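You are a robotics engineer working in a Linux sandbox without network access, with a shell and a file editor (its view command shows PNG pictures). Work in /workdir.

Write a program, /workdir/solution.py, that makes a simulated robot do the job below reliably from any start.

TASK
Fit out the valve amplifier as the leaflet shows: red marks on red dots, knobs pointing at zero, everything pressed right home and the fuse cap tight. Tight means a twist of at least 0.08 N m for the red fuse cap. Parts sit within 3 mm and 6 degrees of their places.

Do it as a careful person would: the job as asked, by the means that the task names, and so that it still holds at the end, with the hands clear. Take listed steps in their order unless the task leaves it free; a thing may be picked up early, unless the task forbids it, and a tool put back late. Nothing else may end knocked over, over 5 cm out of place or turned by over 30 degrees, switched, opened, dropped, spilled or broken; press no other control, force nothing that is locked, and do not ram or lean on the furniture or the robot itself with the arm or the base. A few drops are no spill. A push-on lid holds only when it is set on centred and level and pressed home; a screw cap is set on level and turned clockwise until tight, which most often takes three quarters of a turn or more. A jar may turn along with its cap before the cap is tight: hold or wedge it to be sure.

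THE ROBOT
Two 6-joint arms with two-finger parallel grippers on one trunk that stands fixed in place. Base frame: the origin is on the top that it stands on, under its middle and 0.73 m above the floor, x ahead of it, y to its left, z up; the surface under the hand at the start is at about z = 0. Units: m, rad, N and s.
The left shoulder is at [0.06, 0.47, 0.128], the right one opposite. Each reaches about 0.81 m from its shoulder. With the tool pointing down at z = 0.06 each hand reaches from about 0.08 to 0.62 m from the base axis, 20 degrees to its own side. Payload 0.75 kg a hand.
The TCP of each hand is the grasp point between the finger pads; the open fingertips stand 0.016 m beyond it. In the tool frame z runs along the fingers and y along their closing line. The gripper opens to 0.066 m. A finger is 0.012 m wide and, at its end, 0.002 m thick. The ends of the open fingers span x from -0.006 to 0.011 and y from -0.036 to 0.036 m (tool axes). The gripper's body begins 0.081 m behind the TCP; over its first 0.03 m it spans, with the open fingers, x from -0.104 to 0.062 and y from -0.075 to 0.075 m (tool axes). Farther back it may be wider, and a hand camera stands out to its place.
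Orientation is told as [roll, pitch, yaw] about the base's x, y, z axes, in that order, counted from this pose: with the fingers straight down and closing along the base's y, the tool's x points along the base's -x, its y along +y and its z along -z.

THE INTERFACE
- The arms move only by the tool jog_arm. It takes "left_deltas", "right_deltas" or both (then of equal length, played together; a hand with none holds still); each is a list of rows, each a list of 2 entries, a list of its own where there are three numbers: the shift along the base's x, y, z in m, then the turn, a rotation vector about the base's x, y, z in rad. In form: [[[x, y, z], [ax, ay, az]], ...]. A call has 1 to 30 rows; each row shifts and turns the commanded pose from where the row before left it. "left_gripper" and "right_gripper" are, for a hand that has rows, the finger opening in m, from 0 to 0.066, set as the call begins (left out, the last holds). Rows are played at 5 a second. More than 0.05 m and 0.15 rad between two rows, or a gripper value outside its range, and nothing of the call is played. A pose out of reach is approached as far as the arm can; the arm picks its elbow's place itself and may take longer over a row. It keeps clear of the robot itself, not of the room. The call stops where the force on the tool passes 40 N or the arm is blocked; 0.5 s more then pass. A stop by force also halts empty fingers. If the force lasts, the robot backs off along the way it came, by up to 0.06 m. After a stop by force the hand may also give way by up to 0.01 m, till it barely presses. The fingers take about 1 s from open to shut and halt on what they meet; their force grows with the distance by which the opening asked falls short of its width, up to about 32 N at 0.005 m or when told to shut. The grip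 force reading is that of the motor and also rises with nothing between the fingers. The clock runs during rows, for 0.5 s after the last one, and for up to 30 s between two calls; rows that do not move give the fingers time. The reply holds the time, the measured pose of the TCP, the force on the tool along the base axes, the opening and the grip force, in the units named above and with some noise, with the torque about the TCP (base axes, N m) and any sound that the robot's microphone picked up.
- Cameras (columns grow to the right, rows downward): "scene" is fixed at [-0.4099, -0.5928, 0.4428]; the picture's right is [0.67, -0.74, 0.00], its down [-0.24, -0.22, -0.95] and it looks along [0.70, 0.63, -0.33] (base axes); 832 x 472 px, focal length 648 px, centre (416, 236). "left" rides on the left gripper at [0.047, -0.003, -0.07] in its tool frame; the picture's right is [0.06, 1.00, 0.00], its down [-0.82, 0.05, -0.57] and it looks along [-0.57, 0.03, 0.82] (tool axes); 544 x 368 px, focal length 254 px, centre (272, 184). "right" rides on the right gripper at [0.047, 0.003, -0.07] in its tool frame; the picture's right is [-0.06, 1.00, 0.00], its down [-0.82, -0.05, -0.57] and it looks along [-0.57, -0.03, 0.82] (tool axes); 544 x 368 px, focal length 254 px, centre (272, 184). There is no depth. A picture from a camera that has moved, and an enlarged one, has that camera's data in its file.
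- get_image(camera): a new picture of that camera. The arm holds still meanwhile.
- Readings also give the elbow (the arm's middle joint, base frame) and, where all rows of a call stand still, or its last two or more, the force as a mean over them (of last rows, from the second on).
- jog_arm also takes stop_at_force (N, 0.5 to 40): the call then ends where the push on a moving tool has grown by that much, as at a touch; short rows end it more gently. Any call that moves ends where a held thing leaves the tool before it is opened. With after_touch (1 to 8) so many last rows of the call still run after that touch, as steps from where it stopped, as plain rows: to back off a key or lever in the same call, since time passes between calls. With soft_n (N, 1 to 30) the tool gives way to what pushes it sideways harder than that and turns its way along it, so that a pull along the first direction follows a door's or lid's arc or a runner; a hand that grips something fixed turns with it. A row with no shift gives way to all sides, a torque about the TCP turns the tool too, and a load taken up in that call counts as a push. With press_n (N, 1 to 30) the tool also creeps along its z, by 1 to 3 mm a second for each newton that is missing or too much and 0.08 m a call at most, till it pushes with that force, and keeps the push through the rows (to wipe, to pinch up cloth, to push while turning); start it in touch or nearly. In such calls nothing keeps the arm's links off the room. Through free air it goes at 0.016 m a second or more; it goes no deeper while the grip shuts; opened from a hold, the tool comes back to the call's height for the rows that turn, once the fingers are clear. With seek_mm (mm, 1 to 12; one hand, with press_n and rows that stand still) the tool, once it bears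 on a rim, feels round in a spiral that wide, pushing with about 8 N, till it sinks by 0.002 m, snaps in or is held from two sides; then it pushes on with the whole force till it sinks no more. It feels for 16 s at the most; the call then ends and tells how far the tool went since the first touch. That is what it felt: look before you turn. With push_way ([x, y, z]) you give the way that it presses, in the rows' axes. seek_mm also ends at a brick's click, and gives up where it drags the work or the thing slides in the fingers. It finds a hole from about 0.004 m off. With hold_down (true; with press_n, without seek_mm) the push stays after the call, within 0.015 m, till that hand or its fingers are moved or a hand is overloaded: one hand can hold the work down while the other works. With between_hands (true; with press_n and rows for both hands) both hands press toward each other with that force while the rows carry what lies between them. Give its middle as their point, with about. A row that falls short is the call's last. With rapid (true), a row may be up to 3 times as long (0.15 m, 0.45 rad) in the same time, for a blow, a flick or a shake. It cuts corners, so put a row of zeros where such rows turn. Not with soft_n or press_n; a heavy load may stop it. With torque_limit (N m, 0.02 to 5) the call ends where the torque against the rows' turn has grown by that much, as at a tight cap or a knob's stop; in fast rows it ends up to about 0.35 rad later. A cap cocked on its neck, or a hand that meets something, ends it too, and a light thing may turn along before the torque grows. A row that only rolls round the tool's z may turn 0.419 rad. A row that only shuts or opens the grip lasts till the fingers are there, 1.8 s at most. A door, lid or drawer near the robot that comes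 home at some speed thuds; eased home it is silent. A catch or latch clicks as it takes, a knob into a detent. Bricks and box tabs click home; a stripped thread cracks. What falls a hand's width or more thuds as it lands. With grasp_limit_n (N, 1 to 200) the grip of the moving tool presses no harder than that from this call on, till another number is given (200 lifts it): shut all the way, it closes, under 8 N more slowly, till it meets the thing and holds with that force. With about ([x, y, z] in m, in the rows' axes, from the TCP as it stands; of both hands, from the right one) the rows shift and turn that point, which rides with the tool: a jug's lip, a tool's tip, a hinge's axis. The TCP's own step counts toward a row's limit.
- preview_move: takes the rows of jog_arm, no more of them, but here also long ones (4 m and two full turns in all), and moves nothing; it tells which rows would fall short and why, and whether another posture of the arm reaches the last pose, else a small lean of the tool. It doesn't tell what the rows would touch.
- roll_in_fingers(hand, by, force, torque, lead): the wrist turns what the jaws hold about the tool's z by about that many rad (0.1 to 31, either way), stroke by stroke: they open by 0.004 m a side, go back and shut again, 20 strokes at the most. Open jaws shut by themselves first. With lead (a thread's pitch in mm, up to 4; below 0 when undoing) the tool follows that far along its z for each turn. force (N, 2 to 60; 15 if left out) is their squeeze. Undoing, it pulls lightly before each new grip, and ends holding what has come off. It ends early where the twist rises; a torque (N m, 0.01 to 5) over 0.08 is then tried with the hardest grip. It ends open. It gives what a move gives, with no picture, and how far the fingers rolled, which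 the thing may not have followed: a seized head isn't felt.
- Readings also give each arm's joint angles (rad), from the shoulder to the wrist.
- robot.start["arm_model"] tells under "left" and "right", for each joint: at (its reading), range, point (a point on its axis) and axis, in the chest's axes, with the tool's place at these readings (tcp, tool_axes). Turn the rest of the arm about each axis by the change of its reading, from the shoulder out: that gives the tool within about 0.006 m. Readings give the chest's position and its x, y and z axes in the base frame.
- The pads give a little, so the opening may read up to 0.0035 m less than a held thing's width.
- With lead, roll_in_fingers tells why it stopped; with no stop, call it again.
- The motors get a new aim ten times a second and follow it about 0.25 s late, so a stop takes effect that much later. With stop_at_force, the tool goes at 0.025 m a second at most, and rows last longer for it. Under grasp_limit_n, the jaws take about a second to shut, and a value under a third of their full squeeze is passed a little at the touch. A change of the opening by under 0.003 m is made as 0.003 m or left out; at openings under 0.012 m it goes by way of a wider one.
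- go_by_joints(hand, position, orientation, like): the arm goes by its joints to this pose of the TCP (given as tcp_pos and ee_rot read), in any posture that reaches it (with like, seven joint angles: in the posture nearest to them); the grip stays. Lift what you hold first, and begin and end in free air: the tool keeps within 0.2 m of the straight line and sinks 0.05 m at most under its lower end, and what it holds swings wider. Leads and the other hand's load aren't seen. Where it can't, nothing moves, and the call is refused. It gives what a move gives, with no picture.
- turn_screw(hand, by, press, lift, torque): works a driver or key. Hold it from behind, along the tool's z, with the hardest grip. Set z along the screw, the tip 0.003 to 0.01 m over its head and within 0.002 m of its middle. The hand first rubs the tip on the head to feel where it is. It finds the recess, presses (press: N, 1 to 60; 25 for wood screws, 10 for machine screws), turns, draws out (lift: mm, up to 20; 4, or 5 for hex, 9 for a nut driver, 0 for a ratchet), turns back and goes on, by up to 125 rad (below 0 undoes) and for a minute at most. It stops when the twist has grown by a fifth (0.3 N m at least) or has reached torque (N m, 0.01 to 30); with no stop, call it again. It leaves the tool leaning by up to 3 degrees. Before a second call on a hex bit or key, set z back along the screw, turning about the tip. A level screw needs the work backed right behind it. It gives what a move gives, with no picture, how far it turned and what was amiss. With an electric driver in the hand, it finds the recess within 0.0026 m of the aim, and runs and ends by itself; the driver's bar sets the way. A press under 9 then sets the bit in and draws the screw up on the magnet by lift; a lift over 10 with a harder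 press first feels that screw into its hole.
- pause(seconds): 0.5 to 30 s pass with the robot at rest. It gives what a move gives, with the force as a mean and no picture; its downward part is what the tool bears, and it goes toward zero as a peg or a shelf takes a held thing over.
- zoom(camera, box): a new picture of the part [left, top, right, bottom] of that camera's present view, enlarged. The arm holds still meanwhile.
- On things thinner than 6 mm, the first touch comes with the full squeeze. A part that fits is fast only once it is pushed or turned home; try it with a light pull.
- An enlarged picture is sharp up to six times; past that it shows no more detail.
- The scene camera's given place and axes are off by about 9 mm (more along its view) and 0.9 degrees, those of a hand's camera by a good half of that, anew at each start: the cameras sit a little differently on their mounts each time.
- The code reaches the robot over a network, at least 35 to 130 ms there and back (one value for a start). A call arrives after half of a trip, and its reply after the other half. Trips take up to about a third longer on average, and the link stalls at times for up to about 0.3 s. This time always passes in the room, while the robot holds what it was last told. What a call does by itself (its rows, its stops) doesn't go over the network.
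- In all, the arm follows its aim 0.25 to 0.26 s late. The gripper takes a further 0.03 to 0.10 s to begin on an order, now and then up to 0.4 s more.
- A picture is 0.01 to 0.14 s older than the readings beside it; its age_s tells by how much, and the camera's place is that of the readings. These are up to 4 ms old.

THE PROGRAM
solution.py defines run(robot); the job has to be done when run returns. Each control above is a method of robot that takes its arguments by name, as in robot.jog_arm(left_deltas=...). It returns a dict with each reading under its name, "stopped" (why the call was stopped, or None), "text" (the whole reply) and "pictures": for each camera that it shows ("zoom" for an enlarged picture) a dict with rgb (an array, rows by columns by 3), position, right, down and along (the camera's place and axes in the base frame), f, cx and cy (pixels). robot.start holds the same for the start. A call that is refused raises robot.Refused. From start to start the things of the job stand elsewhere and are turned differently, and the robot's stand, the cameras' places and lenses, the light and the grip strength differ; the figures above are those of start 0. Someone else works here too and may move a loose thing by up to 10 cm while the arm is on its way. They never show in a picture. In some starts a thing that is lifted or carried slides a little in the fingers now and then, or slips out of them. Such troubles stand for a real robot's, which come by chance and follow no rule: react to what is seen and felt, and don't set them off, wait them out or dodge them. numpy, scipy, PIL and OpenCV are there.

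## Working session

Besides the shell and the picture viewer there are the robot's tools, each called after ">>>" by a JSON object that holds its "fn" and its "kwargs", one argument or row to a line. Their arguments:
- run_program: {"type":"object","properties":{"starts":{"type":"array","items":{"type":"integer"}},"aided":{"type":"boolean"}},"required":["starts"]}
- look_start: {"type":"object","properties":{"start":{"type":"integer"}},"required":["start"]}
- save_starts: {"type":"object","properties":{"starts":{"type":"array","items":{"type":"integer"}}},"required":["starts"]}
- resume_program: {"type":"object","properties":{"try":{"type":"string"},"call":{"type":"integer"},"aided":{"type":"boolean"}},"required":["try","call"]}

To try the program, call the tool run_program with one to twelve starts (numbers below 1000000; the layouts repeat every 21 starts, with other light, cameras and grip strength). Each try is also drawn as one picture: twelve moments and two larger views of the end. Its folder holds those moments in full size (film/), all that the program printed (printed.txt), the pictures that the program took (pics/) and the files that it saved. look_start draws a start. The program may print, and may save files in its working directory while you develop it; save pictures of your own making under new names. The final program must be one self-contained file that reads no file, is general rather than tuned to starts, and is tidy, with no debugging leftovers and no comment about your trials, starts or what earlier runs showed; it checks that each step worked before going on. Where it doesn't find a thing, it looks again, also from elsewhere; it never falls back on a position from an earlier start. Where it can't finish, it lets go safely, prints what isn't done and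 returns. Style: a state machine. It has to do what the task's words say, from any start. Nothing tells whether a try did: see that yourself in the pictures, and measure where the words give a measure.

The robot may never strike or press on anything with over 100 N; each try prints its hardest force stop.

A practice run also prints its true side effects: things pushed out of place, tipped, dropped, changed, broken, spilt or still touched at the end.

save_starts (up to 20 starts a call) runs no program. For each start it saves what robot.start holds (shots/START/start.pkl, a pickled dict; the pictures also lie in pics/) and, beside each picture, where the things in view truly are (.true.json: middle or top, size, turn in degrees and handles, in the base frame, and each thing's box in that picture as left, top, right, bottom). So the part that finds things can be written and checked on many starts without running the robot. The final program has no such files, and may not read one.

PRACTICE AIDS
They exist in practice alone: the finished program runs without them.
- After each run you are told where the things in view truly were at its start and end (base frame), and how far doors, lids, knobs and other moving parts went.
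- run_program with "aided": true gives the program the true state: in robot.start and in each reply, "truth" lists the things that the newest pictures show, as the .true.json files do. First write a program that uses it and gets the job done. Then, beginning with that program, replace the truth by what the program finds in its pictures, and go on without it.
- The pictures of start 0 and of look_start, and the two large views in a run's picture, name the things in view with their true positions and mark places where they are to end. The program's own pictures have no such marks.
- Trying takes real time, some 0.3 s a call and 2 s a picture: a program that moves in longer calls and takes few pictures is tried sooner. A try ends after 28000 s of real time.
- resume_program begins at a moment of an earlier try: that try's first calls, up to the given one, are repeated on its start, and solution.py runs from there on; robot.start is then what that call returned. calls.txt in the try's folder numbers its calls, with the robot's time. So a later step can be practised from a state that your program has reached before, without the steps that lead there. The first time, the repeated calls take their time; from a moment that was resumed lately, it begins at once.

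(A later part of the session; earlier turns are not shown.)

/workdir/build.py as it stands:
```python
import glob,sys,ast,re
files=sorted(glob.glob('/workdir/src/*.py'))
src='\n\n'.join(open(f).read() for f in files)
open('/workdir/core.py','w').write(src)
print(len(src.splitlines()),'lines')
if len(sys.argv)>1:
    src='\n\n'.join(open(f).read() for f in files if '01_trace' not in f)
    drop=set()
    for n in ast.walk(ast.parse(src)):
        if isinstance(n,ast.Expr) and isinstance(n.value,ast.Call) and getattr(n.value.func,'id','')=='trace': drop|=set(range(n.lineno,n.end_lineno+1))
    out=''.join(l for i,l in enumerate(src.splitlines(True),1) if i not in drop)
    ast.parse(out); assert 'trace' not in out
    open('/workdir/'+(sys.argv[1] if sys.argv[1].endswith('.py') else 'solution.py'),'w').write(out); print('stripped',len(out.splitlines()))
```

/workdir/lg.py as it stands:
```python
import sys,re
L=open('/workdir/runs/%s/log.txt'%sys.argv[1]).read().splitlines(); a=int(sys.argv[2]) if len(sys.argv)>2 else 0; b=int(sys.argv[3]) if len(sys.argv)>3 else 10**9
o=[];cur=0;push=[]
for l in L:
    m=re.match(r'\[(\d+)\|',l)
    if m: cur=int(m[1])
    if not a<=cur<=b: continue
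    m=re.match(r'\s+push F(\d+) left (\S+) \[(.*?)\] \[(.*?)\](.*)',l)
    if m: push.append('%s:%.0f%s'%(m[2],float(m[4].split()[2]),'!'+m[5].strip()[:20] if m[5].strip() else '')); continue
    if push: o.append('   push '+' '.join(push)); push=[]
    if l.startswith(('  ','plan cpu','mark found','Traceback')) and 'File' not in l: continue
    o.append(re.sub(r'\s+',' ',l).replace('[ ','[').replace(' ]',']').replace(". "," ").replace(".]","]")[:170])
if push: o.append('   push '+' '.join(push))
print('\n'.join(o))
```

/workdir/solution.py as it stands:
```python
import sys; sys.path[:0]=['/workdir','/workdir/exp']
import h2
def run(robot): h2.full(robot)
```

>>> {"fn": "run_program", "kwargs": {
  "starts": [1031,1032,1033,1034,1035,1036,1037,1038,1039,1040],
  "aided": true
}}

```text
start 1031: the program ran to its end; ended at 1716 s after 1134 calls; force stops 0; side effects: none; picture: runs/053_start1031/film.png
truly, at the start (base frame, m): amplifier chassis middle [0.345, 0.003, 0.048], turned -91.0 degrees; small valve middle [0.396, 0.388, 0.015], turned 37.0 degrees; small valve middle [0.1, 0.224, 0.015], turned -143.0 degrees; large valve middle [0.401, 0.25, 0.018], turned -30.0 degrees; blue can capacitor middle [0.126, 0.342, 0.017], turned -9.0 degrees; red fuse cap middle [0.258, -0.341, 0.011], turned 141.0 degrees; large cream knob middle [0.097, 0.093, 0.01], turned 88.0 degrees; small cream knob middle [0.161, 0.131, 0.01], turned -153.0 degrees; valve guard middle [0.369, -0.283, 0.072], turned -92.0 degrees; beech fuse block middle [0.18, -0.12, 0.008], turned -95.0 degrees; leaflet middle [0.569, 0.119, 0.133], turned -87.0 degrees; beech valve block middle [0.305, 0.27, 0.011], turned -90.0 degrees; green dotted key middle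 [0.365, -0.398, 0.009], turned -89.0 degrees
truly, at the end (base frame, m): amplifier chassis middle [0.345, 0.003, 0.048], turned -91.0 degrees; small valve middle [0.372, 0.058, 0.08], turned -90.0 degrees; small valve middle [0.373, 0.106, 0.08], turned -91.0 degrees; large valve middle [0.371, 0.006, 0.089], turned -91.0 degrees; blue can capacitor middle [0.381, -0.054, 0.074], turned -91.0 degrees; red fuse cap middle [0.3, -0.108, 0.064], turned 139.0 degrees; large cream knob middle [0.301, 0.084, 0.06], turned -91.0 degrees; small cream knob middle [0.299, 0.014, 0.06], turned -91.0 degrees; valve guard middle [0.372, 0.055, 0.11], turned -91.0 degrees; black key middle [0.22, -0.445, 0.015], turned -89.0 degrees; black key middle [0.22, -0.5, 0.015], turned -92.0 degrees; purple dotted key middle [0.365, -0.452, 0.009], turned -90.0 degrees; green dotted key middle [0.365, -0.398, 0.009], turned -89.0 degrees; black key middle [0.22, -0.555, 0.015], turned -86.0 degrees; orange dotted key middle [0.365, -0.506, 0.009], turned -91.0 degrees; blue dotted key middle [0.365, -0.56, 0.009], turned -89.0 degrees

start 1032: the program ran to its end; ended at 1492 s after 972 calls; force stops 0; side effects: none; picture: runs/053_start1032/film.png
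truly, at the start (base frame, m): amplifier chassis middle [0.361, 0.006, 0.048], turned -85.0 degrees; ceramic fuse middle [0.179, -0.133, 0.021], turned -87.0 degrees; small valve middle [0.163, 0.281, 0.015], turned -21.0 degrees; small valve middle [0.219, 0.139, 0.015], turned 9.0 degrees; large valve middle [0.338, 0.237, 0.059], turned -105.0 degrees; blue can capacitor middle [0.433, 0.294, 0.017], turned 26.0 degrees; small cream knob middle [0.2, 0.023, 0.01], turned 140.0 degrees; valve guard middle [0.34, -0.283, 0.032], turned -70.0 degrees; beech valve block middle [0.305, 0.27, 0.011], turned -90.0 degrees; beech fuse block middle [0.179, -0.133, 0.008], turned -87.0 degrees; leaflet middle [0.582, 0.029, 0.133], turned -91.0 degrees; green dotted key middle [0.365, -0.398, 0.009], turned -89.0 degrees; purple dotted key middle [0.365, -0.452, 0.009], turned -90.0 degrees; black key middle [0.22, -0.445, 0.015], turned -89.0 degrees
truly, at the end (base frame, m): amplifier chassis middle [0.361, 0.006, 0.048], turned -85.0 degrees; small valve middle [0.381, 0.064, 0.08], turned -84.0 degrees; small valve middle [0.377, 0.112, 0.08], turned -85.0 degrees; large valve middle [0.386, 0.012, 0.089], turned -85.0 degrees; blue can capacitor middle [0.404, -0.046, 0.074], turned -85.0 degrees; red fuse cap middle [0.329, -0.11, 0.064], turned 138.0 degrees; large cream knob middle [0.307, 0.081, 0.06], turned -85.0 degrees; small cream knob middle [0.314, 0.011, 0.06], turned -85.0 degrees; valve guard middle [0.382, 0.061, 0.11], turned -85.0 degrees; black key middle [0.22, -0.445, 0.015], turned -89.0 degrees; black key middle [0.22, -0.5, 0.015], turned -92.0 degrees; purple dotted key middle [0.365, -0.452, 0.009], turned -90.0 degrees; green dotted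 key middle [0.365, -0.398, 0.009], turned -89.0 degrees; black key middle [0.22, -0.555, 0.015], turned -86.0 degrees; orange dotted key middle [0.365, -0.506, 0.009], turned -91.0 degrees; blue dotted key middle [0.365, -0.56, 0.009], turned -89.0 degrees

start 1033: the program ran to its end; ended at 1622 s after 1018 calls; force stops 0; side effects: none; picture: runs/053_start1033/film.png
truly, at the start (base frame, m): amplifier chassis middle [0.341, 0.004, 0.048], turned -91.0 degrees; small valve middle [0.167, 0.332, 0.015], turned -45.0 degrees; small valve middle [0.272, 0.237, 0.05], turned -120.0 degrees; large valve middle [0.407, 0.259, 0.018], turned 132.0 degrees; blue can capacitor middle [0.034, 0.187, 0.017], turned 95.0 degrees; red fuse cap middle [0.236, -0.302, 0.011], turned 33.0 degrees; large cream knob middle [0.11, 0.046, 0.01], turned 156.0 degrees; small cream knob middle [0.213, 0.149, 0.01], turned -179.0 degrees; valve guard middle [0.383, -0.273, 0.032], turned -135.0 degrees; beech fuse block middle [0.16, -0.057, 0.008], turned -97.0 degrees; beech valve block middle [0.305, 0.27, 0.011], turned -90.0 degrees; leaflet middle [0.584, 0.02, 0.133], turned -90.0 degrees; green dotted key middle [0.365, -0.398, 0.009], turned -89.0 degrees
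truly, at the end (base frame, m): amplifier chassis middle [0.341, 0.004, 0.048], turned -91.0 degrees; small valve middle [0.368, 0.059, 0.08], turned -90.0 degrees; small valve middle [0.369, 0.107, 0.08], turned -93.0 degrees; large valve middle [0.367, 0.007, 0.089], turned -91.0 degrees; blue can capacitor middle [0.377, -0.053, 0.074], turned -91.0 degrees; red fuse cap middle [0.296, -0.107, 0.064], turned -29.0 degrees; large cream knob middle [0.297, 0.085, 0.06], turned -91.0 degrees; small cream knob middle [0.295, 0.015, 0.06], turned -92.0 degrees; valve guard middle [0.368, 0.056, 0.11], turned -91.0 degrees; black key middle [0.22, -0.445, 0.015], turned -89.0 degrees; black key middle [0.22, -0.5, 0.015], turned -92.0 degrees; purple dotted key middle [0.365, -0.452, 0.009], turned -90.0 degrees; black key middle [0.22, -0.555, 0.015], turned -86.0 degrees; green dotted key middle [0.365, -0.398, 0.009], turned -89.0 degrees; orange dotted key middle [0.365, -0.506, 0.009], turned -91.0 degrees; blue dotted key middle [0.365, -0.56, 0.009], turned -89.0 degrees

start 1034: the program ran to its end; ended at 1709 s after 1096 calls; force stops 0; side effects: none; picture: runs/053_start1034/film.png
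truly, at the start (base frame, m): amplifier chassis middle [0.387, 0.084, 0.048], turned -85.0 degrees; small valve middle [0.379, 0.384, 0.05], turned -68.0 degrees; small valve middle [0.381, 0.318, 0.05], turned -118.0 degrees; large valve middle [0.447, 0.32, 0.059], turned -103.0 degrees; blue can capacitor middle [0.188, 0.268, 0.017], turned 68.0 degrees; large cream knob middle [0.093, 0.044, 0.01], turned -88.0 degrees; small cream knob middle [0.194, 0.127, 0.01], turned -23.0 degrees; valve guard middle [0.498, -0.187, 0.032], turned -179.0 degrees; orange dotted key middle [0.415, -0.456, 0.009], turned -91.0 degrees; blue dotted key middle [0.415, -0.51, 0.009], turned -89.0 degrees; purple dotted key middle [0.415, -0.402, 0.009], turned -90.0 degrees; black key middle [0.27, -0.45, 0.015], turned -92.0 degrees; black key middle [0.27, -0.505, 0.015], turned -86.0 degrees; green dotted key middle [0.415, -0.348, 0.009], turned -89.0 degrees; black key middle [0.27, -0.395, 0.015], turned -89.0 degrees; piano case middle [0.367, -0.67, 0.021], turned -90.0 degrees
truly, at the end (base frame, m): amplifier chassis middle [0.387, 0.084, 0.048], turned -85.0 degrees; small valve middle [0.408, 0.142, 0.08], turned -84.0 degrees; small valve middle [0.404, 0.19, 0.08], turned -84.0 degrees; large valve middle [0.413, 0.09, 0.089], turned -84.0 degrees; blue can capacitor middle [0.429, 0.032, 0.074], turned -85.0 degrees; red fuse cap middle [0.355, -0.031, 0.064], turned 179.0 degrees; large cream knob middle [0.334, 0.16, 0.06], turned -85.0 degrees; small cream knob middle [0.34, 0.09, 0.06], turned -85.0 degrees; valve guard middle [0.408, 0.139, 0.11], turned 95.0 degrees; black key middle [0.27, -0.45, 0.015], turned -92.0 degrees; black key middle [0.27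, -0.395, 0.015], turned -89.0 degrees; black key middle [0.27, -0.505, 0.015], turned -86.0 degrees; orange dotted key middle [0.415, -0.456, 0.009], turned -91.0 degrees; purple dotted key middle [0.415, -0.402, 0.009], turned -90.0 degrees; blue dotted key middle [0.415, -0.51, 0.009], turned -89.0 degrees; beech valve block middle [0.402, 0.336, 0.011], turned -85.0 degrees

start 1035: the program ran to its end; ended at 1359 s after 907 calls; force stops 0; side effects: none; picture: runs/053_start1035/film.png
truly, at the start (base frame, m): amplifier chassis middle [0.422, 0.025, 0.048], turned -87.0 degrees; ceramic fuse middle [0.269, -0.108, 0.021], turned -61.0 degrees; small valve middle [0.322, 0.303, 0.05], turned -70.0 degrees; small valve middle [0.255, 0.263, 0.015], turned 8.0 degrees; large valve middle [0.388, 0.237, 0.059], turned -105.0 degrees; blue can capacitor middle [0.47, 0.246, 0.017], turned 19.0 degrees; red fuse cap middle [0.253, -0.215, 0.011], turned -113.0 degrees; large cream knob middle [0.213, 0.178, 0.01], turned -98.0 degrees; small cream knob middle [0.21, 0.006, 0.01], turned 37.0 degrees; valve guard middle [0.455, -0.263, 0.032], turned 112.0 degrees; beech fuse block middle [0.269, -0.108, 0.008], turned -61.0 degrees; beech valve block middle [0.355, 0.27, 0.011], turned -90.0 degrees; leaflet middle [0.634, 0.02, 0.133], turned -90.0 degrees; green dotted key middle [0.415, -0.398, 0.009], turned -89.0 degrees
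truly, at the end (base frame, m): amplifier chassis middle [0.422, 0.025, 0.048], turned -87.0 degrees; small valve middle [0.443, 0.131, 0.08], turned -86.0 degrees; small valve middle [0.445, 0.083, 0.08], turned -86.0 degrees; large valve middle [0.448, 0.031, 0.089], turned -86.0 degrees; blue can capacitor middle [0.463, -0.029, 0.074], turned -87.0 degrees; red fuse cap middle [0.386, -0.089, 0.064], turned -167.0 degrees; large cream knob middle [0.372, 0.103, 0.06], turned -87.0 degrees; small cream knob middle [0.376, 0.033, 0.06], turned -87.0 degrees; valve guard middle [0.445, 0.08, 0.11], turned 93.0 degrees; black key middle [0.27, -0.445, 0.015], turned -89.0 degrees; black key middle [0.27, -0.5, 0.015], turned -92.0 degrees; black key middle [0.27, -0.555, 0.015], turned -86.0 degrees; purple dotted key middle [0.415, -0.452, 0.009], turned -90.0 degrees; green dotted key middle [0.415, -0.398, 0.009], turned -89.0 degrees; orange dotted key middle [0.415, -0.506, 0.009], turned -91.0 degrees; beech valve block middle [0.355, 0.272, 0.011], turned -90.0 degrees

start 1036: the program ran to its end; ended at 1385 s after 916 calls; force stops 0; side effects: none; picture: runs/053_start1036/film.png
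truly, at the start (base frame, m): amplifier chassis middle [0.327, -0.001, 0.048], turned -89.0 degrees; small valve middle [0.324, 0.374, 0.015], turned 3.0 degrees; small valve middle [0.27, 0.218, 0.05], turned -119.0 degrees; large valve middle [0.43, 0.278, 0.018], turned 165.0 degrees; blue can capacitor middle [0.085, 0.281, 0.017], turned -107.0 degrees; red fuse cap middle [0.149, -0.336, 0.011], turned 113.0 degrees; large cream knob middle [0.146, 0.211, 0.01], turned 60.0 degrees; small cream knob middle [0.129, 0.053, 0.01], turned -44.0 degrees; valve guard middle [0.368, -0.276, 0.032], turned -92.0 degrees; leaflet middle [0.575, 0.02, 0.133], turned -90.0 degrees; beech valve block middle [0.303, 0.251, 0.011], turned -89.0 degrees; beech fuse block middle [0.133, -0.151, 0.008], turned -60.0 degrees; green dotted key middle [0.365, -0.398, 0.009], turned -89.0 degrees
truly, at the end (base frame, m): amplifier chassis middle [0.327, -0.001, 0.048], turned -89.0 degrees; small valve middle [0.352, 0.055, 0.08], turned -88.0 degrees; small valve middle [0.35, 0.103, 0.08], turned -88.0 degrees; large valve middle [0.353, 0.003, 0.089], turned -88.0 degrees; blue can capacitor middle [0.366, -0.056, 0.074], turned -89.0 degrees; red fuse cap middle [0.288, -0.114, 0.064], turned 101.0 degrees; large cream knob middle [0.279, 0.078, 0.06], turned -89.0 degrees; small cream knob middle [0.281, 0.008, 0.06], turned -90.0 degrees; valve guard middle [0.352, 0.052, 0.11], turned -89.0 degrees; black key middle [0.22, -0.5, 0.015], turned -92.0 degrees; purple dotted key middle [0.365, -0.452, 0.009], turned -90.0 degrees; green dotted key middle [0.365, -0.398, 0.009], turned -89.0 degrees; black key middle [0.22, -0.555, 0.015], turned -86.0 degrees; orange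 dotted key middle [0.365, -0.506, 0.009], turned -91.0 degrees; blue dotted key middle [0.365, -0.56, 0.009], turned -89.0 degrees; beech valve block middle [0.301, 0.252, 0.011], turned -89.0 degrees

start 1037: the program ran to its end; ended at 1501 s after 987 calls; force stops 0; side effects: none; picture: runs/053_start1037/film.png
truly, at the start (base frame, m): amplifier chassis middle [0.38, 0.016, 0.048], turned -87.0 degrees; ceramic fuse middle [0.244, -0.161, 0.021], turned -85.0 degrees; small valve middle [0.389, 0.411, 0.015], turned -177.0 degrees; small valve middle [0.206, 0.275, 0.015], turned 147.0 degrees; large valve middle [0.39, 0.274, 0.018], turned 168.0 degrees; blue can capacitor middle [0.053, 0.193, 0.017], turned 38.0 degrees; red fuse cap middle [0.227, -0.236, 0.011], turned -108.0 degrees; large cream knob middle [0.201, 0.158, 0.01], turned -58.0 degrees; small cream knob middle [0.133, 0.029, 0.01], turned -39.0 degrees; valve guard middle [0.445, -0.304, 0.032], turned -7.0 degrees; beech valve block middle [0.305, 0.27, 0.011], turned -90.0 degrees; beech fuse block middle [0.244, -0.161, 0.008], turned -85.0 degrees; leaflet middle [0.584, 0.02, 0.133], turned -90.0 degrees; green dotted key middle [0.365, -0.398, 0.009], turned -89.0 degrees
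truly, at the end (base frame, m): amplifier chassis middle [0.38, 0.016, 0.048], turned -87.0 degrees; small valve middle [0.403, 0.073, 0.08], turned -86.0 degrees; small valve middle [0.4, 0.121, 0.08], turned -87.0 degrees; large valve middle [0.406, 0.022, 0.089], turned -87.0 degrees; blue can capacitor middle [0.421, -0.037, 0.074], turned -87.0 degrees; red fuse cap middle [0.345, -0.098, 0.064], turned 60.0 degrees; large cream knob middle [0.33, 0.093, 0.06], turned -87.0 degrees; small cream knob middle [0.334, 0.023, 0.06], turned -87.0 degrees; valve guard middle [0.403, 0.07, 0.11], turned -87.0 degrees; black key middle [0.22, -0.445, 0.015], turned -89.0 degrees; black key middle [0.22, -0.5, 0.015], turned -92.0 degrees; purple dotted key middle [0.365, -0.452, 0.009], turned -90.0 degrees; green dotted key middle [0.365, -0.398, 0.009], turned -89.0 degrees; black key middle [0.22, -0.555, 0.015], turned -86.0 degrees; orange dotted key middle [0.365, -0.506, 0.009], turned -91.0 degrees; blue dotted key middle [0.365, -0.56, 0.009], turned -89.0 degrees

start 1038: the program ran to its end; ended at 1395 s after 899 calls; force stops 0; side effects: none; picture: runs/053_start1038/film.png
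truly, at the start (base frame, m): amplifier chassis middle [0.37, 0.034, 0.048], turned -87.0 degrees; ceramic fuse middle [0.236, -0.165, 0.021], turned -62.0 degrees; small valve middle [0.269, 0.352, 0.015], turned -79.0 degrees; small valve middle [0.272, 0.237, 0.05], turned -120.0 degrees; large valve middle [0.338, 0.237, 0.059], turned -105.0 degrees; blue can capacitor middle [0.426, 0.285, 0.017], turned 170.0 degrees; red fuse cap middle [0.237, -0.225, 0.011], turned 70.0 degrees; large cream knob middle [0.142, 0.205, 0.01], turned -71.0 degrees; small cream knob middle [0.215, -0.041, 0.01], turned 37.0 degrees; valve guard middle [0.386, -0.279, 0.032], turned 91.0 degrees; beech valve block middle [0.305, 0.27, 0.011], turned -90.0 degrees; beech fuse block middle [0.236, -0.165, 0.008], turned -62.0 degrees; leaflet middle [0.578, 0.041, 0.133], turned -87.0 degrees; green dotted key middle [0.365, -0.398, 0.009], turned -89.0 degrees; black key middle [0.22, -0.445, 0.015], turned -89.0 degrees
truly, at the end (base frame, m): amplifier chassis middle [0.37, 0.034, 0.048], turned -87.0 degrees; small valve middle [0.393, 0.091, 0.08], turned -86.0 degrees; small valve middle [0.39, 0.139, 0.08], turned -86.0 degrees; large valve middle [0.396, 0.039, 0.089], turned -87.0 degrees; blue can capacitor middle [0.411, -0.02, 0.074], turned -87.0 degrees; red fuse cap middle [0.334, -0.08, 0.064], turned -94.0 degrees; large cream knob middle [0.32, 0.112, 0.06], turned -87.0 degrees; small cream knob middle [0.323, 0.042, 0.06], turned -87.0 degrees; valve guard middle [0.393, 0.088, 0.11], turned -87.0 degrees; black key middle [0.22, -0.445, 0.015], turned -89.0 degrees; black key middle [0.22, -0.5, 0.015], turned -92.0 degrees; purple dotted key middle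 [0.365, -0.452, 0.009], turned -90.0 degrees; green dotted key middle [0.365, -0.398, 0.009], turned -89.0 degrees; black key middle [0.22, -0.555, 0.015], turned -86.0 degrees; orange dotted key middle [0.365, -0.506, 0.009], turned -91.0 degrees; blue dotted key middle [0.365, -0.56, 0.009], turned -89.0 degrees

start 1039: the program ran to its end; ended at 1489 s after 962 calls; force stops 0; side effects: none; picture: runs/053_start1039/film.png
truly, at the start (base frame, m): amplifier chassis middle [0.393, 0.065, 0.048], turned -83.0 degrees; ceramic fuse middle [0.259, -0.009, 0.021], turned -83.0 degrees; small valve middle [0.379, 0.338, 0.05], turned -71.0 degrees; small valve middle [0.378, 0.272, 0.05], turned -121.0 degrees; large valve middle [0.444, 0.271, 0.059], turned -106.0 degrees; blue can capacitor middle [0.536, 0.355, 0.017], turned 67.0 degrees; red fuse cap middle [0.312, -0.231, 0.011], turned 36.0 degrees; large cream knob middle [0.085, 0.102, 0.01], turned -82.0 degrees; small cream knob middle [0.194, 0.144, 0.01], turned -42.0 degrees; valve guard middle [0.554, -0.222, 0.032], turned -2.0 degrees; beech fuse block middle [0.259, -0.009, 0.008], turned -83.0 degrees; leaflet middle [0.611, 0.09, 0.133], turned -87.0 degrees; beech valve block middle [0.412, 0.304, 0.011], turned -91.0 degrees; green dotted key middle [0.415, -0.348, 0.009], turned -89.0 degrees; purple dotted key middle [0.415, -0.402, 0.009], turned -90.0 degrees
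truly, at the end (base frame, m): amplifier chassis middle [0.393, 0.065, 0.048], turned -83.0 degrees; small valve middle [0.407, 0.172, 0.08], turned -82.0 degrees; small valve middle [0.412, 0.124, 0.08], turned -83.0 degrees; large valve middle [0.419, 0.072, 0.089], turned -83.0 degrees; blue can capacitor middle [0.437, 0.014, 0.074], turned -83.0 degrees; red fuse cap middle [0.364, -0.051, 0.064], turned 149.0 degrees; large cream knob middle [0.338, 0.139, 0.06], turned -83.0 degrees; small cream knob middle [0.346, 0.07, 0.06], turned -84.0 degrees; valve guard middle [0.413, 0.121, 0.11], turned -84.0 degrees; black key middle [0.27, -0.45, 0.015], turned -92.0 degrees; black key middle [0.27, -0.395, 0.015], turned -89.0 degrees; black key middle [0.27, -0.505, 0.015], turned -86.0 degrees; orange dotted key middle [0.415, -0.456, 0.009], turned -91.0 degrees; purple dotted key middle [0.415, -0.402, 0.009], turned -90.0 degrees; blue dotted key middle [0.415, -0.51, 0.009], turned -89.0 degrees; green dotted key middle [0.415, -0.348, 0.009], turned -89.0 degrees

start 1040: the program ran to its end; ended at 1419 s after 924 calls; force stops 0; side effects: none; picture: runs/053_start1040/film.png
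truly, at the start (base frame, m): amplifier chassis middle [0.287, -0.048, 0.048], turned 180.0 degrees; ceramic fuse middle [0.226, -0.184, 0.021], turned -53.0 degrees; small valve middle [0.112, 0.283, 0.015], turned 132.0 degrees; small valve middle [0.256, 0.197, 0.05], turned -122.0 degrees; large valve middle [0.415, 0.218, 0.018], turned 109.0 degrees; blue can capacitor middle [0.379, 0.341, 0.017], turned 48.0 degrees; red fuse cap middle [0.238, -0.282, 0.011], turned -165.0 degrees; large cream knob middle [0.101, 0.109, 0.01], turned -103.0 degrees; small cream knob middle [0.192, 0.138, 0.01], turned 36.0 degrees; valve guard middle [0.376, -0.271, 0.032], turned 135.0 degrees; beech fuse block middle [0.226, -0.184, 0.008], turned -53.0 degrees; beech valve block middle [0.289, 0.229, 0.011], turned -92.0 degrees; leaflet middle [0.584, 0.02, 0.133], turned -90.0 degrees; green dotted key middle [0.365, -0.398, 0.009], turned -89.0 degrees
truly, at the end (base frame, m): amplifier chassis middle [0.287, -0.048, 0.048], turned 180.0 degrees; small valve middle [0.343, -0.074, 0.08], turned 180.0 degrees; small valve middle [0.391, -0.074, 0.08], turned -179.0 degrees; large valve middle [0.291, -0.074, 0.089], turned -180.0 degrees; blue can capacitor middle [0.231, -0.086, 0.074], turned 180.0 degrees; red fuse cap middle [0.175, -0.006, 0.064], turned 31.0 degrees; large cream knob middle [0.367, -0.002, 0.06], turned 180.0 degrees; small cream knob middle [0.297, -0.002, 0.06], turned -180.0 degrees; valve guard middle [0.34, -0.074, 0.11], turned 180.0 degrees; black key middle [0.22, -0.445, 0.015], turned -89.0 degrees; black key middle [0.22, -0.5, 0.015], turned -92.0 degrees; purple dotted key middle [0.365, -0.452, 0.009], turned -90.0 degrees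; black key middle [0.22, -0.555, 0.015], turned -86.0 degrees; green dotted key middle [0.365, -0.398, 0.009], turned -89.0 degrees; orange dotted key middle [0.365, -0.506, 0.009], turned -91.0 degrees; blue dotted key middle [0.365, -0.56, 0.009], turned -89.0 degrees
```

```bash
cd /workdir; python3 st.py 053 | cut -c1-220 | head -90
```

```text
# 053_start1031
   [308|502] SETBACK LOCATE Missing the large valve has to be looked for | locate:3143 locate:2373
   [1024|1534] SETBACK ALIGN Setback the guard does not come to rest over its place | align:3201 align:2842
   [1078|1624] SETBACK PRESS Slid the guard has slid in the fingers | press:3207 try_anew:2889 check_hold:2559
   [1131|1715] PRINT All parts are fitted.
   [1134|1715] END cpu 234 rss 420
   done: svalv/L2 svalv/L2 lvalv/L2 capac/L2 fuse cap lknob sknob guard
# 053_start1032
   [444|707] !! stopped in row 3 (right hand): it sank and bears again, or is held from two sides; the commanded pose is now the measured one 
   [840|1276] SETBACK SET_DOWN Slid the guard has slid in the fingers | set_down:3176 set_down:2592 check_hold:2559
   [915|1406] SETBACK ALIGN Setback the guard does not come to rest over its place | align:3201 align:2842
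   [969|1492] PRINT All parts are fitted.
   [972|1492] END cpu 193 rss 289
   done: svalv/L2 svalv/L2 lvalv capac/L2 fuse cap lknob/L2 sknob guard/L2
# 053_start1033
   [273|452] MOVED large valve [0.407, 0.259, 0.018] 132.0 86 -> [0.427, 0.248, 0.018] -1.0 86
   [410|675] !! stopped in row 3 (left hand): it sank and bears again, or is held from two sides; the commanded pose is now the measured one 
   [411|675] MOVED beech valve block [0.305, 0.27, 0.011] -90.0 0 -> [0.313, 0.268, 0.011] -88.0 0
   [418|687] SETBACK SET_DOWN Missing the valve block has to be looked for | set_down:3176 set_down:2611
   [565|970] !! stopped in row 3 (right hand): it sank and bears again, or is held from two sides; the commanded pose is now the measured one 
   [943|1508] SETBACK SET_DOWN Slid the guard has slid in the fingers | set_down:3176 set_down:2592 check_hold:2559
   [1015|1621] PRINT All parts are fitted.
   [1018|1621] END cpu 226 rss 428
   done: svalv svalv/L2 lvalv/L2 capac/L3 fuse cap lknob sknob guard/L2
# 053_start1034
   [223|369] !! stopped in row 3 (left hand): it sank and bears again, or is held from two sides; the commanded pose is now the measured one 
   [318|521] MOVED beech valve block [0.413, 0.352, 0.011] -88.0 0 -> [0.401, 0.336, 0.011] -85.0 0
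   [325|532] SETBACK SET_DOWN Missing the valve block has to be looked for | set_down:3176 set_down:2611
   [418|704] SETBACK LOCATE Missing the capacitor has to be looked for | locate:3143 locate:2373
   [448|755] MOVED blue can capacitor [0.112, -0.004, 0.017] 177.0 90 -> [0.146, -0.009, 0.017] -8.0 90
   [1093|1709] PRINT All parts are fitted.
   [1096|1709] END cpu 275 rss 429
   done: svalv svalv lvalv capac/L5 fuse/T1 cap lknob/L2 sknob guard/L2
# 053_start1035
   [690|1035] MOVED large cream knob [0.213, 0.178, 0.01] -98.0 0 -> [0.233, 0.133, 0.009] -100.0 0
   [690|1035] SETBACK TAKE Setback the large knob does not show before the fingers | take:3165 take_hold:2473 come_before:2446 last_look:2436
   [697|1044] SETBACK LOCATE Missing the large knob has to be looked for | locate:3143 locate:2373
   [904|1359] PRINT All parts are fitted.
   [907|1359] END cpu 175 rss 283
   done: svalv svalv/L2 lvalv capac/L2 fuse cap lknob sknob guard/L2
# 053_start1036
   [450|713] MOVED beech fuse block [0.133, -0.151, 0.008] -60.0 0 -> [0.131, -0.154, 0.008] -60.0 0
   [913|1385] PRINT All parts are fitted.
   [916|1385] END cpu 166 rss 303
   done: svalv svalv/L2 lvalv/L2 capac/L2 fuse/T1 cap lknob sknob guard/L2
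# 053_start1037
   [309|508] MOVED large valve [0.39, 0.274, 0.018] 168.0 86 -> [0.411, 0.275, 0.018] 33.0 86
   [525|864] !! stopped in row 3 (right hand): it sank and bears again, or is held from two sides; the commanded pose is now the measured one 
   [984|1501] PRINT All parts are fitted.
   [987|1501] END cpu 208 rss 409
   done: svalv/L2 svalv/L2 lvalv/L2 capac/L3 fuse cap lknob sknob guard/L2
# 053_start1038
   [198|356] MOVED small valve [0.269, 0.352, 0.015] -79.0 91 -> [0.267, 0.367, 0.015] 91.0 93
   [896|1394] PRINT All parts are fitted.
   [899|1394] END cpu 163 rss 300
   done: svalv svalv/L2 lvalv capac/L2 fuse cap lknob sknob guard/L2
# 053_start1039
   [316|496] MOVED blue can capacitor [0.536, 0.355, 0.017] 67.0 90 -> [0.547, 0.375, 0.017] 60.0 90
   [489|792] MOVED beech fuse block [0.259, -0.009, 0.008] -83.0 0 -> [0.257, -0.012, 0.008] -82.0 0
   [864|1340] MOVED leaflet [0.611, 0.09, 0.133] -87.0 0 -> [0.634, -0.67, 0.133] -90.0 0
   [959|1489] PRINT All parts are fitted.
   [962|1489] END cpu 215 rss 412
   done: svalv svalv lvalv capac/L3 fuse cap lknob/L2 sknob guard/L2
# 053_start1040
   [340|575] !! stopped in row 3 (left hand): it sank and bears again, or is held from two sides; the commanded pose is now the measured one 
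   [921|1418] PRINT All parts are fitted.
   [924|1418] END cpu 183 rss 325
   done: svalv svalv/L2 lvalv/L2/P1 capac/L2 fuse cap lknob/L2 sknob guard
```

```bash
cd /workdir; python3 lg.py 053_start1031 960 1135 | cut -c1-210 | head -70
```

```text
[963|1442] !! snap
   push 2.7:19!snap 2.6:21
[965|1444] == RELEASE small knob cpu 214 rss 288/419
[967|1449] == CHECK small knob cpu 214 rss 288/419
[969|1449] inspect [199, 200] small knob 0.66 d [0.3 0.1 -0.1 -0 -0.2 -0.5] marks [19, 17] ERR [0.2 0.1 -0.1 0.1 -0.4 -0.5] TRUE [-0 -0 0] yaw 0 tilt 0
[969|1449] DONE small knob legs 1 snapped True presses 0 tries 0 TRUE [-0 -0 0] yaw 0 tilt 0
[969|1449] == CHOOSE guard cpu 214 rss 288/419
[969|1449] == LOCATE guard cpu 214 rss 288/419
[974|1457] locate [201] guard 0.59 d [-1.4 -0.2 2 -0.5 0.2 -0] 
[974|1457] == TAKE guard cpu 219 rss 288/419
[974|1457] grip right cost 1.68 h125 w12 tilt 45 eye [-94 6 141]
[977|1466] last look [202] guard 0.40 d [3.9 0.3 -1.6 0.3 0.3 -0.1] 
[981|1473] closed 11.4 gap 36 F 32.6 miss [0.2 0.5 -0.3 -0.3 0 0.1]
[984|1476] swung [203] guard 0.38 d [5.5 -0.3 -1.3 0 -1.2 0.7] (stayed 0.40)
[984|1476] held [204] guard 0.40 d [-0.7 0.6 -0.1 -0.5 0.4 -0.4] (slid 0.38 kept 0.40)
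[984|1476] == CARRY guard cpu 220 rss 288/419
[984|1476] place costs=[inf 0.1 inf]
[984|1476] == BRING guard cpu 220 rss 288/419
[988|1481] swung [205] guard 0.42 d [4 -2.3 -1.9 -0.4 0.6 -0.5] (stayed 0.39)
[988|1481] held [206] guard 0.39 d [-0.3 -0.4 -0.2 -0.2 0.1 -0.2] (slid 0.40 kept 0.39)
[992|1486] glimpse shift=False
[995|1488] glimpse shift=False
[995|1488] measure [207, 208] guard 0.50 d [-1.7 0.7 0.4 0.1 0.3 0.1] marks [0, 17] ERR [-2.2 2.8 96.2 0.2 0.8 -0.2] TRUE [6 0 105] yaw 0 tilt 1
[996|1489] == ALIGN guard cpu 222 rss 288/419
[1003|1502] glimpse shift=False
[1003|1502] measure [209, 210] guard 0.37 d [-3.7 0.7 0.6 0.1 1 -0.5] marks [0, 15] ERR [-5 -2.3 3.5 -0.1 1.3 -0.6] TRUE [4 5 11] yaw 1 tilt 1
[1010|1513] glimpse shift=False
[1010|1513] measure [211, 212] guard 0.36 d [-3.2 -0.3 0.3 -0.3 1.4 0.4] marks [0, 11] ERR [-2.9 -1.2 3.2 -0.4 1.3 0.4] TRUE [2 3 11] yaw 2 tilt 1
[1017|1523] glimpse shift=False
[1017|1523] measure [213, 214] guard 0.39 d [-1.4 -0.1 0.2 -0.3 0.5 0.5] marks [0, 14] ERR [-1.2 -1 4.1 -0.2 0.5 0.3] TRUE [2 3 12] yaw 1 tilt 1
[1024|1534] glimpse shift=False
[1024|1534] measure [215, 216] guard 0.40 d [-2.6 -0.2 0 -0.3 1.3 0.5] marks [0, 14] ERR [-2.5 -2.6 3.4 -0.7 1.4 0.7] TRUE [2 3 11] yaw 1 tilt 0
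[1024|1534] SETBACK ALIGN Setback the guard does not come to rest over its place | align:3201 align:2842
[1024|1534] == RECOVER guard cpu 223 rss 289/419
   push 1.3:-4 -2.4:-4
[1029|1541] == FIND_CHASSIS guard cpu 223 rss 289/419
[1036|1553] chassis left 25 [344.4 -0.6 -0 0 -0 -91.8] ([0.345, 0.003, 0.048], -91.0)
[1036|1553] == CHOOSE guard cpu 224 rss 289/419
[1036|1553] == CARRY guard cpu 224 rss 289/419
[1036|1553] place costs=[inf 0.1 inf]
[1036|1553] == BRING guard cpu 224 rss 289/419
[1042|1565] swung [217] guard 0.32 d [23.9 0.1 -4.3 0 -4.2 -0.6] (stayed 0.41)
[1042|1565] held [218] guard 0.39 d [0.3 -0.7 -0.1 -0.1 -0 -1.3] (slid 0.21 kept 0.39)
[1046|1572] glimpse shift=False
[1049|1573] glimpse shift=False
[1049|1573] measure [219, 220] guard 0.39 d [-2.7 1.1 0.5 0.5 0.5 -0] marks [0, 21] ERR [-6 4.3 93.9 1.2 1.5 -0.1] TRUE [5 0 104] yaw 1 tilt 2
[1050|1575] == ALIGN guard cpu 226 rss 289/419
[1054|1582] glimpse shift=False
[1054|1582] measure [221, 222] guard 0.34 d [2.3 0.3 0 0.3 -0.9 -0] marks [0, 18] ERR [1.4 -0.8 5.4 -0 -0.9 0.1] TRUE [0 3 15] yaw 1 tilt 2
[1059|1588] glimpse shift=False
[1059|1588] measure [223, 224] guard 0.37 d [0.8 -0.2 -0.2 0.1 -0.1 -0.1] marks [0, 18] ERR [-0.1 0.4 3.7 0.1 -0 -0.1] TRUE [1 2 13] yaw 1 tilt 1
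[1059|1588] == PRESS guard cpu 226 rss 289/419
   push 17.2:2 16.8:4 14.7:8 14.5:10 14.6:9 14.6:12 14.5:17
[1068|1614] SEEK moved [0.8 1.4 -2.3] [2.3 -0.2 0.8]
   push 5.3:3 5.2:0 5.1:-2 4.5:-4 3.0:-5 2.5:-6 -4.9:-5
[1078|1624] held [225] guard 0.51 d [-11.7 0.1 0.3 1.1 2.6 0.9] (slid 0.51 kept 0.42)
[1078|1624] SETBACK PRESS Slid the guard has slid in the fingers | press:3207 try_anew:2889 check_hold:2559
[1078|1624] == CHOOSE guard cpu 226 rss 289/419
[1078|1624] == CARRY guard cpu 226 rss 289/419
[1078|1624] place costs=[inf -0 inf]
[1078|1624] == BRING guard cpu 226 rss 289/419
[1087|1654] swung [226] guard 0.50 d [11.3 2.9 0.2 1.1 -0.5 -0.2] (stayed 0.51)
[1087|1654] held [227] guard 0.49 d [0.9 2.5 -0.2 1 -0.6 0.3] (slid 0.51 kept 0.49)
[1091|1661] glimpse shift=False
[1094|1663] glimpse shift=False
[1094|1663] measure [228, 229] guard 0.57 d [-0.2 0.2 0.1 0.3 -0.2 0.5] marks [0, 21] ERR [-1.3 3.6 94.5 0.6 0.6 0.3] TRUE [-3 -2 106] yaw 0 tilt 1
[1095|1664] == ALIGN guard cpu 233 rss 290/419
[1102|1678] glimpse shift=False
[1102|1678] measure [230, 231] guard 0.51 d [4.2 -2.3 -1.2 -0.3 -0 0.1] marks [0, 18] ERR [3.1 -1.5 4.6 -0 -0.1 -0.3] TRUE [-3 2 16] yaw -1 tilt 0
[1108|1686] glimpse shift=False
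```

```bash
cd /workdir; python3 lg.py 053_start1032 860 972 | cut -c1-210 | head -60
```

```text
[862|1318] locate [177] guard 0.44 d [-1.9 2.1 -0.1 0.7 0.1 179.4] 
[862|1318] == TAKE guard cpu 185 rss 273/289
[862|1318] grip left cost 0.96 h125 w12 tilt 22 eye [-17 -8 202]
[867|1331] last look [178] guard 0.47 d [-2 -1.7 -0.1 -0.4 1 0.2] 
[873|1342] closed 11.4 gap 36 F 33.5 miss [-0.5 0.7 0.3 0.1 0.1 -0]
[875|1345] held [179] guard 0.52 d [-0.3 0.1 0.2 -0.4 0.1 0.2] (slid 0.52 kept 0.52)
[875|1345] == CARRY guard cpu 185 rss 273/289
[875|1345] place costs=[inf -0.6 inf]
[875|1345] == BRING guard cpu 185 rss 273/289
[879|1351] swung [180] guard 0.43 d [0.3 -0.3 -0.1 -0.2 -0.1 -0.2] (stayed 0.43)
[879|1351] held [181] guard 0.43 d [0.2 -0 -0.1 0 -0.1 -0.1] (slid 0.43 kept 0.43)
[884|1362] glimpse shift=False
[887|1363] glimpse shift=False
[887|1363] measure [182, 183] guard 0.53 d [0.4 0.5 -0.1 0.3 -0.2 -0.1] marks [0, 15] ERR [0.2 1 100.8 0.4 -0.2 0.1] TRUE [-0 -1 112] yaw 0 tilt 1
[888|1365] == ALIGN guard cpu 187 rss 273/289
[895|1377] glimpse shift=False
[895|1377] measure [184, 185] guard 0.38 d [-0.1 -1 -0.2 -0.5 0 -0.1] marks [0, 15] ERR [0.6 1.5 3.2 -0.2 -0 -0] TRUE [-0 -2 14] yaw 0 tilt 0
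[902|1388] glimpse shift=False
[902|1388] measure [186, 187] guard 0.34 d [-0 -0.3 0 -0.1 0.1 0.1] marks [0, 16] ERR [-0.8 -0.9 6 -0.3 -0.1 -0.2] TRUE [1 1 17] yaw 0 tilt 0
[909|1398] glimpse shift=False
[909|1398] measure [188, 189] guard 0.34 d [0 -0.1 0 -0 -0 -0] marks [0, 16] ERR [-1.6 0.3 5.3 -0 0.2 -0] TRUE [2 -0 16] yaw 0 tilt 0
[915|1406] glimpse shift=False
[915|1406] measure [190, 191] guard 0.27 d [-3.4 1.8 -3.6 1 1.6 -0.2] marks [0, 15] ERR [-3.4 1.6 2.7 1 1.6 -0.2] TRUE [1 -0 12] yaw 0 tilt 1
[915|1406] SETBACK ALIGN Setback the guard does not come to rest over its place | align:3201 align:2842
[915|1406] == RECOVER guard cpu 188 rss 274/289
   push 1.8:-5 -0.2:-6
[920|1413] == FIND_CHASSIS guard cpu 188 rss 274/289
[926|1421] chassis right 20 [363.2 1.3 0.1 0 0 -85] ([0.361, 0.006, 0.048], -85.0)
[926|1421] == CHOOSE guard cpu 190 rss 274/289
[926|1421] == CARRY guard cpu 190 rss 274/289
[926|1421] place costs=[inf -0.5 inf]
[926|1421] == BRING guard cpu 190 rss 274/289
[932|1435] swung [192] guard 0.40 d [1.8 -0.4 -2.4 -0.4 -0.7 0.3] (stayed 0.42)
[932|1435] held [193] guard 0.39 d [1.4 -0.5 -1.8 -0.3 -0.5 0.3] (slid 0.40 kept 0.39)
[937|1448] glimpse shift=False
[940|1449] glimpse shift=False
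[940|1449] measure [194, 195] guard 0.40 d [-0 0.2 -0.3 0.2 0 -0.1] marks [0, 19] ERR [2.7 -0.9 94.8 0.5 -0.6 0.4] TRUE [-3 -0 105] yaw 1 tilt 1
[941|1451] == ALIGN guard cpu 192 rss 274/289
[948|1464] glimpse shift=[0.8 -0.6 -0.3]
[948|1464] measure [196, 197] guard 0.41 d [0.7 -0.3 -1.1 -0.5 -0.3 0.1] marks [0, 18] ERR [0.6 0.6 2.7 -0.4 -0.1 0] TRUE [-0 -1 13] yaw 0 tilt 0
[948|1464] == PRESS guard cpu 192 rss 274/289
   push 16.3:-1 12.6:1 8.6:-2 4.6:3 4.0:6 3.9:6 3.9:9 3.9:14 3.8:16 3.9:16 3.7:22
[960|1476] !! snap
   push 2.9:20!snap
[961|1477] == RELEASE guard cpu 192 rss 274/289
[963|1481] == CHECK guard cpu 192 rss 274/289
[965|1481] inspect [198, 199] guard 0.37 d [-0.1 -0.2 0.1 -0.3 0.2 -0.1] marks [10, 16] ERR [-0.1 -0.2 0 -0.3 0.2 -0.1] TRUE [0 -0 0] yaw 0 tilt 0
[965|1481] DONE guard legs 2 snapped True presses 0 tries 0 TRUE [0 -0 0] yaw 0 tilt 0
[965|1481] == CHOOSE cpu 193 rss 274/289
[965|1481] == FINISH cpu 193 rss 274/289
[969|1492] PRINT All parts are fitted.
[972|1492] END cpu 193 rss 289
```

```bash
cd /workdir; python3 build.py x; cmp solution.py bak/solution_053.py && echo same; grep -n "trace" solution.py | head -3; grep -n "def check" -A32 solution.py | sed -n '/def check(self)/,$p' | cut -c1-150
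```

```text
3317 lines
stripped 3279
same
3191:    def check(self):
3192-        insertion, kind = self.insertion, self.thing.kind
3193-        self.error = error = insertion.inspect()
3194-        insertion.looks += 1
3195-        if error is None and not insertion.snapped:
3196-            if insertion.looks >= 3:
3197-                self.insertion = None
3198-                raise self.cell.refute(self.thing)
3199-            raise Setback(f"the {kind.name} does not show in its place")
3200-        if kind.snaps_in and not insertion.snapped and error[2, 3] > PAST_RIM * kind.depth:
3201-            self.thing.pose, self.thing.home, self.insertion = self.thing.pose @ error, None, None
3202-            raise Setback(f"the {kind.name} stands on the rim of its place")
3203-        if kind is CAP and error[2, 3] > CAP_ON_RIM and insertion.seatings <= self.setbacks:
3204-            return State.SEAT
3205-        if kind is CAP and not insertion.presses:
3206-            return State.SCREW
3207-        twist = abs(heading(error)) if kind in KNOBS and error is not None else 0.0
3208-        if twist > ASKEW and self.pulls < 2:
3209-            return State.PULL_OFF
3210-        seated = error is None or error[2, 3] < SEATED
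3211-        if insertion.presses < 2 and not (seated and (insertion.snapped or insertion.presses or kind is FUSE)):
3212-            return State.SCREW if kind is CAP else State.PRESS_HOME
3213-        if not seated and error[2, 3] > 2 * SEATED:
3214-            print(f"Not done: the {kind.name} stands {error[2, 3] / MM:.0f} mm proud.")
3215-        if twist > 1.5 * ASKEW:
3216-            print(f"Not done: the {kind.name} points {twist / DEG:.0f} degrees off zero.")
3217-        self.steps.pop(0)
3218-        self.thing = self.last_had = self.insertion = None
3219-        self.setbacks = self.legs = self.draws = self.pulls = self.fumbles = self.cell.unrest = 0
3220-        return State.CHOOSE
3221-
3222-    def press_home(self):
3223-        self.insertion.press_home(max(self.error[2, 3], 0))
```

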